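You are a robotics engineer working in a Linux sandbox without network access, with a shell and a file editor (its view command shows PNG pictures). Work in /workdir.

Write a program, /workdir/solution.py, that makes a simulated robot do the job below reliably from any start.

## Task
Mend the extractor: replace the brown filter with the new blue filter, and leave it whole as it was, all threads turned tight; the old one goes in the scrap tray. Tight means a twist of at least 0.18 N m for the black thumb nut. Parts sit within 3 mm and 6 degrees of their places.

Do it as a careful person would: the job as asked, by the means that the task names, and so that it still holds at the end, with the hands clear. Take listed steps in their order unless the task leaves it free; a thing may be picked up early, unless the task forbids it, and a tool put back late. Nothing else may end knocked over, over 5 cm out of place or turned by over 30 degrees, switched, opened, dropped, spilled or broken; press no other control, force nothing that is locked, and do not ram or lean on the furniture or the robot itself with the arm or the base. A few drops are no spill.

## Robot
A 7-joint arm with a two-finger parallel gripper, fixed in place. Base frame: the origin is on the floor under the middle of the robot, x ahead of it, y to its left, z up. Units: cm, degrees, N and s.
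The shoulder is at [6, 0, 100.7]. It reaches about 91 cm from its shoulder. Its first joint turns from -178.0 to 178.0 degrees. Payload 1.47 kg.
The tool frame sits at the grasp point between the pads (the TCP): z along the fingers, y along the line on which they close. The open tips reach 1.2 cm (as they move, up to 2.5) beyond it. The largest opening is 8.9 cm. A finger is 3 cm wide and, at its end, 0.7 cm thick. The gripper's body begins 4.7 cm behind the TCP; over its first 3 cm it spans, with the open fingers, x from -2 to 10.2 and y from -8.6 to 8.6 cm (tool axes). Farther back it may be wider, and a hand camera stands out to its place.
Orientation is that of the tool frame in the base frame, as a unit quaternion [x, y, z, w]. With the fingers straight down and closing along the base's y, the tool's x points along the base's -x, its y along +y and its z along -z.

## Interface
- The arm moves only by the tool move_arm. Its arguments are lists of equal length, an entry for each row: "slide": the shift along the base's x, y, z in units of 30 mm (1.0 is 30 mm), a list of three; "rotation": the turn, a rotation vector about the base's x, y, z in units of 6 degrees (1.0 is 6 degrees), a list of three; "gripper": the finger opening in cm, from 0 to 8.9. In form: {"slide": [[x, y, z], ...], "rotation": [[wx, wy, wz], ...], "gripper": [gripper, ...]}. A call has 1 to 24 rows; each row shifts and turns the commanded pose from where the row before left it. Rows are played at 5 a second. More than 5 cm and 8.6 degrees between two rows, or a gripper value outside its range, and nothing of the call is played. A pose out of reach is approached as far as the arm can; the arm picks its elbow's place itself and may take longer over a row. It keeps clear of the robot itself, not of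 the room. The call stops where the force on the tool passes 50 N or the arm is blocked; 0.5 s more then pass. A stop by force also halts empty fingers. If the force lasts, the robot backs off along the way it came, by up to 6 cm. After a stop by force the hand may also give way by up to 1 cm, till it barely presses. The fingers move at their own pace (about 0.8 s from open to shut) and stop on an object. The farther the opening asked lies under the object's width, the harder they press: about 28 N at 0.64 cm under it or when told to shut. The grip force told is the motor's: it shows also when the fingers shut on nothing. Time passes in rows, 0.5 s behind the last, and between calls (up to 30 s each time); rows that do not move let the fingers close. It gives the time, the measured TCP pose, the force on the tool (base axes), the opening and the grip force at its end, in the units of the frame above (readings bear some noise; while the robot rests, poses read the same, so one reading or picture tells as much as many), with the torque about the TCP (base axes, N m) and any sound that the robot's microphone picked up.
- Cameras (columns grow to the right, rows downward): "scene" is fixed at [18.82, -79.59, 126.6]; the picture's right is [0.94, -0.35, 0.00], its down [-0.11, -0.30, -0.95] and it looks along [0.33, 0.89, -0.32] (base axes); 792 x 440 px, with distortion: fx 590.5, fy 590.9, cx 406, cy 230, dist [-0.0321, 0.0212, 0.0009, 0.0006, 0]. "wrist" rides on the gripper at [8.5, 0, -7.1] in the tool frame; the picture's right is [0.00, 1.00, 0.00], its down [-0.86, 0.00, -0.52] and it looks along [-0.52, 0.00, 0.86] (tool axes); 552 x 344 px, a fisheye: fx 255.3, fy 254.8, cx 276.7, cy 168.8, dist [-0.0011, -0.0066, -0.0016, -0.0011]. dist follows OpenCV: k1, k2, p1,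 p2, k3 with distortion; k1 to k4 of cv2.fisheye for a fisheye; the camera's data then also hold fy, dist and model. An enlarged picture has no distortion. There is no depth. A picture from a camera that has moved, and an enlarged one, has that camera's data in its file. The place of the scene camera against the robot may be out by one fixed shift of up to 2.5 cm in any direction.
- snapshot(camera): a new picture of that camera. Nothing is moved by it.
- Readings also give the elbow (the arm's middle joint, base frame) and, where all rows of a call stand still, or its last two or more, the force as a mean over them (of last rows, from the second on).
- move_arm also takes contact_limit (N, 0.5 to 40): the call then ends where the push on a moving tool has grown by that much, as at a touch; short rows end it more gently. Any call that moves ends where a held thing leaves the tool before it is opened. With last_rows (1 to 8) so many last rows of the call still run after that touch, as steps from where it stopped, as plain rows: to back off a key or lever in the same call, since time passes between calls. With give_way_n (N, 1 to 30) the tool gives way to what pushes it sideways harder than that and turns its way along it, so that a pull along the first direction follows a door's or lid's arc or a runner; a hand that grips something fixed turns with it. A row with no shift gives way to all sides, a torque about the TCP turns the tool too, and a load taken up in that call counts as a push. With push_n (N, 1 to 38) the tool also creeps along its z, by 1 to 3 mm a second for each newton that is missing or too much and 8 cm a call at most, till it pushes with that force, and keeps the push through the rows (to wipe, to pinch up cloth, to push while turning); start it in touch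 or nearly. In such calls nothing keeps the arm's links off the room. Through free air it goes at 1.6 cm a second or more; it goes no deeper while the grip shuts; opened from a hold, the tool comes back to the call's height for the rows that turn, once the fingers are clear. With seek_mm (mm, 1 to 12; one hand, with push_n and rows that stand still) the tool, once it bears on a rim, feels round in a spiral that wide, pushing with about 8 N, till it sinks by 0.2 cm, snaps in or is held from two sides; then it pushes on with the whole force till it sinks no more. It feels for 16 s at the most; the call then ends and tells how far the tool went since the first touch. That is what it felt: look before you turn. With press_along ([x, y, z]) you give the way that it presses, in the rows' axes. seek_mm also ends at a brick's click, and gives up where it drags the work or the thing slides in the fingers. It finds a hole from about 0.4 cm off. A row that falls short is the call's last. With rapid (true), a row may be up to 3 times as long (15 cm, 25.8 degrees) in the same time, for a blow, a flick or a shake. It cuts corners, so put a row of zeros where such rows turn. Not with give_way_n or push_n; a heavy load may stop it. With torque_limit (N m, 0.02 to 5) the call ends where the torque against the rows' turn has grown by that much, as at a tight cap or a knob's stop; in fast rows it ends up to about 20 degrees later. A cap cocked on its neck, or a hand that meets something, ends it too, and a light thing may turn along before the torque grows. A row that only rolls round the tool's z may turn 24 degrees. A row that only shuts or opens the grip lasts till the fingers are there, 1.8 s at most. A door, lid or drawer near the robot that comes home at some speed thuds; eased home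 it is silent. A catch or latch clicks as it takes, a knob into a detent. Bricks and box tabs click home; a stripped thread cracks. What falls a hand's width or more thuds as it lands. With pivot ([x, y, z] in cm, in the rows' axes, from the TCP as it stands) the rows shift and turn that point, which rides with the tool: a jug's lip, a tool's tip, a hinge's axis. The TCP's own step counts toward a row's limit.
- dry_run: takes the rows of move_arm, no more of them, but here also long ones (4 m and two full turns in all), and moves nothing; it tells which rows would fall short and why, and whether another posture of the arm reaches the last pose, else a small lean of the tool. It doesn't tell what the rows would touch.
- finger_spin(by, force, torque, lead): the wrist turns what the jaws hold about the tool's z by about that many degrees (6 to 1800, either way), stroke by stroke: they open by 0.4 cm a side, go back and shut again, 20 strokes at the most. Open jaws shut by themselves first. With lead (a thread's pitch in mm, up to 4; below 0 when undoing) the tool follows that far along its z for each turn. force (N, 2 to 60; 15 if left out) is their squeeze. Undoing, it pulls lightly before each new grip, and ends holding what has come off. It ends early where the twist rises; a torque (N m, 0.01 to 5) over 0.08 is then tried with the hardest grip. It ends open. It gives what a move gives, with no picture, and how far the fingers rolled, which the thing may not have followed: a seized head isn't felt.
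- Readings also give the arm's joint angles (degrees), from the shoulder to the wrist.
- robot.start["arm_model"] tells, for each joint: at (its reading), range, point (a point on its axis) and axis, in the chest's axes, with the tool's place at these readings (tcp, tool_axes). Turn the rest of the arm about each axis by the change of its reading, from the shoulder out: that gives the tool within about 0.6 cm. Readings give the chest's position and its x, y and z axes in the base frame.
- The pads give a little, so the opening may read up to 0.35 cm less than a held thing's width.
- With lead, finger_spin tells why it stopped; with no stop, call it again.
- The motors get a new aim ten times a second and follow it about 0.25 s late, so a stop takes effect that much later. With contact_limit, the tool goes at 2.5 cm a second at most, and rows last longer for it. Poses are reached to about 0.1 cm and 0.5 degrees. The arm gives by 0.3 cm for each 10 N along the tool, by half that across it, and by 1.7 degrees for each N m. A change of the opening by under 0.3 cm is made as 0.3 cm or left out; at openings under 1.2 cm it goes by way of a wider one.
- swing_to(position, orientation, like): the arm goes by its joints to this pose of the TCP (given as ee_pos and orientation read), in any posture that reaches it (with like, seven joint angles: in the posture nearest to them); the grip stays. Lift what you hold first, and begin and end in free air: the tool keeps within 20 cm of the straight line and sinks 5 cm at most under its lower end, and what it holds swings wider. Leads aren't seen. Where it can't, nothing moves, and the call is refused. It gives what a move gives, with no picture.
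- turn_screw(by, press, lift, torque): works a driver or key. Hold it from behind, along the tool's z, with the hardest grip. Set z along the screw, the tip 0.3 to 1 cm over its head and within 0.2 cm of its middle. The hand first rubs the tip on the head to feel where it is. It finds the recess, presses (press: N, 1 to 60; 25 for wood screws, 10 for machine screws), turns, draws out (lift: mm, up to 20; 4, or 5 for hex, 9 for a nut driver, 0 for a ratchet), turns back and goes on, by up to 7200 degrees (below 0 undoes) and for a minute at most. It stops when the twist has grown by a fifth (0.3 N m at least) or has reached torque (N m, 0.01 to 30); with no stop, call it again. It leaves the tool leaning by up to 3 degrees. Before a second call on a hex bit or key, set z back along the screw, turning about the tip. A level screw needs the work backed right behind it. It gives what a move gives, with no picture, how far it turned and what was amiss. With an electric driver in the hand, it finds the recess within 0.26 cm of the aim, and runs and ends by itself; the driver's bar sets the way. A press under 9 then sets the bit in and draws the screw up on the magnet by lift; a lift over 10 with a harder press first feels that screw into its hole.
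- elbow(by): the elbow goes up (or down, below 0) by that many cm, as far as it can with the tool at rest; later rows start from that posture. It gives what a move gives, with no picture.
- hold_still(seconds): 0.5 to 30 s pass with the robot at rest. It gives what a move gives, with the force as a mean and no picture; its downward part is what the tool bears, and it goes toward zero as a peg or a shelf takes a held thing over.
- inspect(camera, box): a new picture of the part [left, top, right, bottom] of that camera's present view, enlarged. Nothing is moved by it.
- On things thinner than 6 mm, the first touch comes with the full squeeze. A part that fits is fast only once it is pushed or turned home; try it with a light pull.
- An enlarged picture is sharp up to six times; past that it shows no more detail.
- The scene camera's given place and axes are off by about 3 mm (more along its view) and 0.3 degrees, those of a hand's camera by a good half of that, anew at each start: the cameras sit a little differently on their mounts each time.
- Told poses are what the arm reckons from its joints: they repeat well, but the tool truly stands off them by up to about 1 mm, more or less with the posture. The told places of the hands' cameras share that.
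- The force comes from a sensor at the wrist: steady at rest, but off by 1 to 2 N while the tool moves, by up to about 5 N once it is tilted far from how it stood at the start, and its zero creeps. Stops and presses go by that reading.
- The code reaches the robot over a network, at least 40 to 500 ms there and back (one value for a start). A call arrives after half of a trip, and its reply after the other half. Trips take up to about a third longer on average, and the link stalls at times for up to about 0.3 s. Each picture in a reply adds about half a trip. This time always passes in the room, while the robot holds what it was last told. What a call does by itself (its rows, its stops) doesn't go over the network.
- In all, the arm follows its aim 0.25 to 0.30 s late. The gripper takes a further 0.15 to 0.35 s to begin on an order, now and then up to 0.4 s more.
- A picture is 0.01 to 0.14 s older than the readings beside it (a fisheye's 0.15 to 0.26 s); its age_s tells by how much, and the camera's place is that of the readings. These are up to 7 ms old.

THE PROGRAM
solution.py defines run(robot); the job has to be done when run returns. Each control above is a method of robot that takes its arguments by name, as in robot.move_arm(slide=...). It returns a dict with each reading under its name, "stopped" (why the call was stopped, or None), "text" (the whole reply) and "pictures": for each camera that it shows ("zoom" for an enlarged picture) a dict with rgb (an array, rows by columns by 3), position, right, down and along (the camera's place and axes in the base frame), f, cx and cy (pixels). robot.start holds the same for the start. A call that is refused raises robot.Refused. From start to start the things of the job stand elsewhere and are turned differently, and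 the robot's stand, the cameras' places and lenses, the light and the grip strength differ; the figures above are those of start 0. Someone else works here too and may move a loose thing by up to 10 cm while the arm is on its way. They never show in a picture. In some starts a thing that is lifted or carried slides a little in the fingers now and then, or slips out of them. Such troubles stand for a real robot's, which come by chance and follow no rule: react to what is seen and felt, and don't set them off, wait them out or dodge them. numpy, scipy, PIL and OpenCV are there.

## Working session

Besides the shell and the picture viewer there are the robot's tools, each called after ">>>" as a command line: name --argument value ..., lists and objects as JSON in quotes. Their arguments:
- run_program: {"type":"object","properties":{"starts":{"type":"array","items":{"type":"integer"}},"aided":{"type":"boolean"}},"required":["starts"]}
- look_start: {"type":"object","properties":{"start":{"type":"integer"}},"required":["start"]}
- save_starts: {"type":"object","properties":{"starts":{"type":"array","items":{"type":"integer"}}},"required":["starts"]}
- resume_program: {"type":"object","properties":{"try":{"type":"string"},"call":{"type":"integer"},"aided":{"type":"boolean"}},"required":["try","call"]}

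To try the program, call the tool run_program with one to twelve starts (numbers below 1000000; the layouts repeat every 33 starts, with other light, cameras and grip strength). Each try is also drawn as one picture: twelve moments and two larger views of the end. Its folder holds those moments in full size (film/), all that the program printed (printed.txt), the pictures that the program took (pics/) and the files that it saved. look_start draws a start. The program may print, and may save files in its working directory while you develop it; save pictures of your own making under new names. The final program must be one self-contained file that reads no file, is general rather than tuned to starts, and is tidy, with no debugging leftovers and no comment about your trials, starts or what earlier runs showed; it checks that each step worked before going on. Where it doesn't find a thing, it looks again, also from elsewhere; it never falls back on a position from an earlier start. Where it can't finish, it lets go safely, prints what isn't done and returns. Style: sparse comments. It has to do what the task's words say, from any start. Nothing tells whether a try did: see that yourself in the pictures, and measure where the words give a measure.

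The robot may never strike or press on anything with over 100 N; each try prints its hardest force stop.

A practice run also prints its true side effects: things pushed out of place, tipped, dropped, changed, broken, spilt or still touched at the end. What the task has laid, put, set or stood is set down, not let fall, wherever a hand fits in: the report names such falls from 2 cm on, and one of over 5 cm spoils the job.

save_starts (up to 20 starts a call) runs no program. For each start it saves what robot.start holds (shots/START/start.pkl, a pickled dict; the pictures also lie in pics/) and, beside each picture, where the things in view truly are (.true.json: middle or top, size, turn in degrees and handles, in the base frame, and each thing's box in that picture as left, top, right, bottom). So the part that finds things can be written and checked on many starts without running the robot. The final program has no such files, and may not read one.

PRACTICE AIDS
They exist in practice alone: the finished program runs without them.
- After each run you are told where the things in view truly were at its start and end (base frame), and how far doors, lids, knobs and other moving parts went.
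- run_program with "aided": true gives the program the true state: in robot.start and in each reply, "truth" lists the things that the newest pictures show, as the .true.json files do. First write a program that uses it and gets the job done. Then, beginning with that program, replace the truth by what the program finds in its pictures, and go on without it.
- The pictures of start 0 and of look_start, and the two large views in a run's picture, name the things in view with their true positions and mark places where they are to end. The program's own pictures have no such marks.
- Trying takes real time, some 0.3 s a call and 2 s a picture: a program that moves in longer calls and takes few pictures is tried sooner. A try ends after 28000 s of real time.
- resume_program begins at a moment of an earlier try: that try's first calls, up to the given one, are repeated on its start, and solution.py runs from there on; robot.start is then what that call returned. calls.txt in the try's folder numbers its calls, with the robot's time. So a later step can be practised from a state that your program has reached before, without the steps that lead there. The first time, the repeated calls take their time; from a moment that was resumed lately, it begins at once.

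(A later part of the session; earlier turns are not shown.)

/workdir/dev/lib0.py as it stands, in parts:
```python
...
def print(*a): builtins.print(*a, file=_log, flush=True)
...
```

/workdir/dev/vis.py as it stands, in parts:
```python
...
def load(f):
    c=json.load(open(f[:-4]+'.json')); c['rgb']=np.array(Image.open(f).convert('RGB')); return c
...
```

View /workdir/v/a.png

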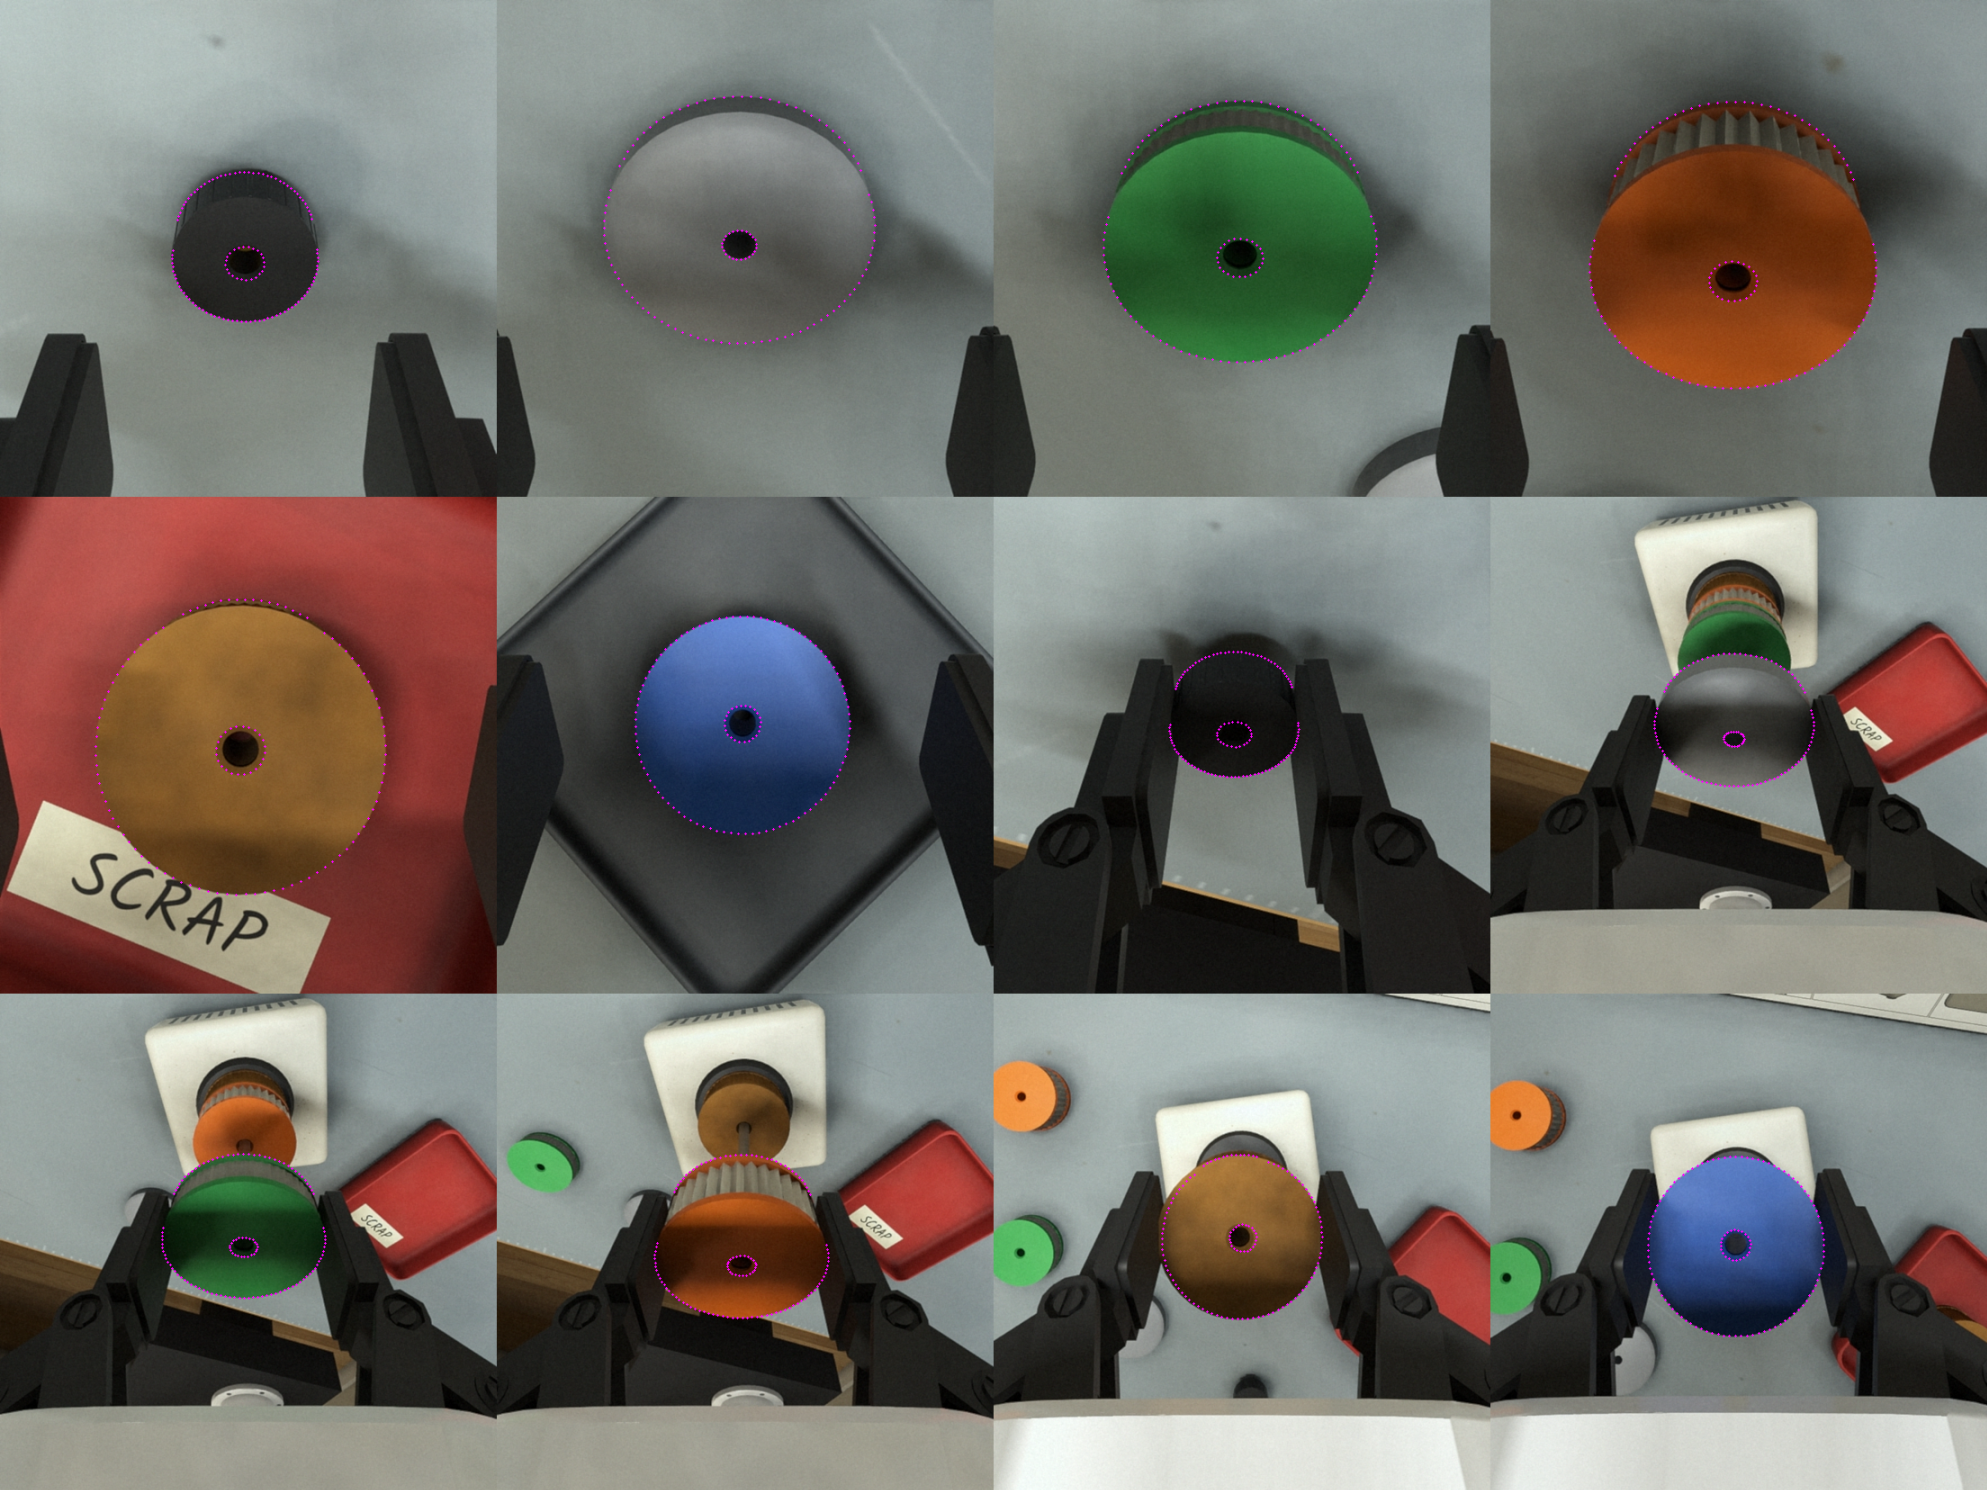

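```bash
cd /workdir && cat runs/006_start0/log.txt 2>/dev/null | grep -v '^zoom' | cut -c1-330 | head -60; [ -f runs/006_start0/log.txt ] || (grep -v '^zoom' runs/006_start0/printed.txt | sed 's/ q \[[^]]*\]//' | cut -c1-330 | head -50)
python3 - <<'EOF'
import pickle, numpy as np
for s in (0,1,2,3,14,29):
    d=pickle.load(open(f'/workdir/shots/{s}/start.pkl','rb'))
    m=d['arm_model']
    if s==0: print(d.keys()); print(m)
    print(s,d['ee_pos'],d['chest position'],d['joint angles'])
EOF
```

```text
step t 280.3 p [57.51, 25.39, 88.98] F [0.3, 0.5, -14.6] T [-0.04, -0.01, -0.02] w 0.56 ff 27.6 stop None
step t 281.4 p [57.46, 25.56, 88.04] F [0.2, 0.7, -14.6] T [-0.06, 0.0, -0.04] w 0.56 ff 27.2 stop None
step t 282.6 p [57.49, 25.47, 86.98] F [0.3, 0.4, -14.8] T [-0.03, -0.01, -0.02] w 0.56 ff 27.7 stop None
step t 283.6 p [57.58, 25.44, 85.95] F [0.3, 0.0, -14.5] T [-0.04, -0.04, -0.01] w 0.56 ff 26.8 stop None
step t 284.6 p [57.68, 25.66, 85.4] F [2.7, -0.3, -8.5] T [-0.09, 0.11, -0.01] w 0.56 ff 27.4 stop None
step t 285.8 p [58.01, 25.83, 85.19] F [7.5, 3.6, 2.7] T [-0.07, 0.04, -0.05] w 0.56 ff 27.5 stop None
step t 287.9 p [58.0, 25.84, 85.16] F [-1.3, -0.7, -10.4] T [-0.06, -0.09, -0.04] w 0.56 ff 27.4 stop stopped in row 5: the arm was blocked; the commanded pose is now the measured one
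step t 290.0 p [58.0, 25.84, 85.16] F [-8.7, -2.9, 30.3] T [-0.21, 0.23, -0.01] w 0.56 ff 26.9 stop None
     blue filter [49.8, 61.9, 75.7] -83.0 0
     white fume extractor [57.7, 25.7, 81.3] -56.0 0
     blue filter [49.8, 61.9, 75.7] -83.0 0
tilt 35, lowest 78.97 t 302.0 p [57.52, 25.37, 81.34] F [-0.1, 0.7, 0.3] T [-0.07, -0.01, -0.04] w 7.16 ff 0.0 stop stopped in row 14: the force on the tool changed by as much as was asked; the commanded pose now lies on the row's line, as far along as the tool got
tilt 40, lowest 79.00 t 309.0 p [57.43, 25.44, 81.37] F [0.2, 0.3, 0.4] T [-0.05, 0.01, -0.03] w 7.16 ff 0.4 stop stopped in row 14: the force on the tool changed by as much as was asked; the commanded pose now lies on the row's line, as far along as the tool got
tilt 45, lowest 78.99 t 315.7 p [57.46, 25.49, 81.35] F [0.2, 0.7, 0.0] T [-0.08, -0.02, -0.07] w 7.16 ff 0.2 stop stopped in row 14: the force on the tool changed by as much as was asked; the commanded pose now lies on the row's line, as far along as the tool got
tilt 50, lowest 79.00 t 322.6 p [57.49, 25.52, 81.33] F [0.1, 1.0, 0.1] T [-0.08, -0.02, -0.09] w 7.16 ff 0.0 stop stopped in row 14: the force on the tool changed by as much as was asked; the commanded pose now lies on the row's line, as far along as the tool got
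upright t 329.3 p [57.52, 25.48, 83.91] F [0.2, -0.3, -0.4] T [0.06, 0.03, 0.02] w 7.16 ff 0.0 stop stopped in row 9: the force on the tool changed by as much as was asked; the commanded pose now lies on the row's line, as far along as the tool got
shut pleated paper filter t 340.3 p [55.22, 43.93, 76.63] F [0.6, -0.1, 6.3] T [0.02, 0.02, 0.01] w 3.04 ff 18.5 stop None
     pleated paper filter [54.3, 45.9, 75.2] -29.0 0
in t 347.5 p [57.43, 25.62, 88.69] F [-1.4, 1.5, 0.1] T [0.07, 0.04, 0.01] w 3.04 ff 19.5 stop stopped in row 12: the force on the tool changed by as much as was asked; the commanded pose now lies on the row's line, as far along as the tool got
seek t 364.7 p [57.31, 25.75, 88.42] F [-2.4, 6.6, 5.6] T [0.03, 0.03, 0.02] w 3.04 ff 19.2 stop None
stops so far: 1
     pleated paper filter [54.3, 45.9, 75.2] -29.0 0
     white fume extractor [57.6, 25.6, 81.3] -55.0 0
     pleated paper filter [54.3, 45.9, 75.2] -29.0 0
shut green felt filter t 374.9 p [43.2, 38.96, 76.48] F [-0.1, -0.2, -0.2] T [0.02, -0.04, 0.01] w 5.51 ff 27.5 stop None
     green felt filter [57.7, 25.5, 89.9] -53.0 0
in t 380.6 p [57.6, 25.51, 90.9] F [-0.5, 0.9, -0.1] T [0.07, 0.03, 0.0] w 5.48 ff 27.6 stop stopped in row 5: the force on the tool changed by as much as was asked; the commanded pose now lies on the row's line, as far along as the tool got
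seek t 387.6 p [57.58, 25.72, 84.65] F [0.1, -0.4, 0.4] T [0.07, 0.02, -0.01] w 5.48 ff 27.4 stop stopped in row 4: it sank and bears again, or is held from two sides; the commanded pose is now the measured one
stops so far: 1
stopped in row 4: it sank and bears again, or is held from two sides; the commanded pose is now the measured one
     green felt filter [57.6, 25.7, 83.0] -53.0 0
     white fume extractor [57.5, 25.7, 81.3] -55.0 0
     green felt filter [57.6, 25.7, 83.0] -53.0 0
shut grey filter cover t 396.1 p [41.08, 28.06, 76.42] F [0.1, -0.4, -0.3] T [0.06, 0.0, 0.0] w 5.71 ff 27.8 stop None
     grey filter cover [57.8, 25.5, 89.6] -55.0 0
in t 402.1 p [57.83, 25.5, 90.96] F [-0.1, -0.5, 0.0] T [0.06, 0.02, 0.0] w 5.71 ff 28.2 stop stopped in row 5: the force on the tool changed by as much as was asked; the commanded pose now lies on the row's line, as far along as the tool got
seek t 409.2 p [57.52, 25.67, 86.23] F [0.0, -0.4, 0.0] T [0.03, 0.02, -0.01] w 5.71 ff 28.2 stop stopped in row 4: it sank and bears again, or is held from two sides; the commanded pose is now the measured one
stops so far: 1
stopped in row 4: it sank and bears again, or is held from two sides; the commanded pose is now the measured one
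     grey filter cover [57.5, 25.7, 84.4] -56.0 0
     white fume extractor [57.5, 25.7, 81.3] -55.0 0
     grey filter cover [57.6, 25.7, 84.3] -56.0 0
shut black thumb nut t 418.6 p [40.09, 15.98, 77.02] F [0.1, -0.5, -0.5] T [0.06, 0.0, 0.01] w 2.9 ff 27.9 stop None
     black thumb nut [57.5, 25.5, 90.1] 128.0 1
touch t 425.0 p [57.54, 25.58, 91.43] F [0.4, 0.0, -0.4] T [0.11, 0.03, 0.01] w 2.87 ff 27.7 stop stopped in row 7: the force on the tool changed by as much as was asked; the commanded pose now lies on the row's line, as far along as the tool got
     black thumb nut [57.5, 25.5, 89.2] 131.0 0
119.7554783821106
dict_keys(['stopped', 'text', 'time_s', 'ee_pos', 'orientation', 'contact_force', 'wrist_torque', 'width', 'finger_force', 'joint angles', 'elbow', 'chest position', 'chest axes', 'pictures', 'arm_model'])
{'at': [66.54, -8.11, 0.82, 98.81, 0.1, 89.28, -112.7], 'range': [[-175.0, 175.0], [-116.0, 118.0], [-175.0, 175.0], [-3.0, 181.0], [-175.0, 175.0], [-95.0, 178.0], [-175.0, 175.0]], 'point': [[6.0, 0.0, 0.0], [6.0, 0.0, 0.0], [4.35, -3.79, 29.01], [6.35, 1.0, 29.75], [19.56, 32.71, 37.08], [19.56, 32.71, 37.08], [22.49, 39.72, 27.38]], 'axis': [[0.0, 0.0, 1.0], [-0.9174, 0.3981, 0.0], [-0.0562, -0.1294, 0.99], [-0.9229, 0.385, -0.002], [0.385, 0.9228, -0.0122], [-0.9229, 0.385, -0.0002], [0.0003, 0.0003, -1.0]], 'slides': [False, False, False, False, False, False, False], 'tcp': [22.5, 39.73, 12.4], 'tool_axes': [[-1.0, -0.001, -0.0003], [-0.001, 1.0, 0.0003], [0.0003, 0.0003, -1.0]]}
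0 [22.49, 39.72, 113.1] [-0.02, -0.0, 100.7] [66.5, -8.1, 0.8, 98.8, 0.1, 89.3, -112.7]
1 [38.86, 4.79, 109.94] [-0.02, 0.0, 100.69] [77.2, -46.2, -42.8, 119.3, -29.6, 97.0, -139.4]
2 [22.43, 43.92, 111.49] [0.0, -0.03, 100.7] [68.4, -1.1, 1.1, 93.8, 0.0, 87.2, -110.5]
3 [18.43, 50.13, 111.23] [-0.01, -0.0, 100.71] [75.5, 8.7, 0.6, 82.5, -0.1, 88.8, -103.9]
14 [22.82, 35.61, 111.11] [-0.01, 0.0, 100.72] [64.8, -15.8, -0.1, 109.6, 0.0, 86.2, -115.4]
29 [20.38, 33.51, 109.31] [-0.01, 0.0, 100.7] [66.4, -21.8, 0.3, 117.8, 0.1, 84.0, -113.4]
```

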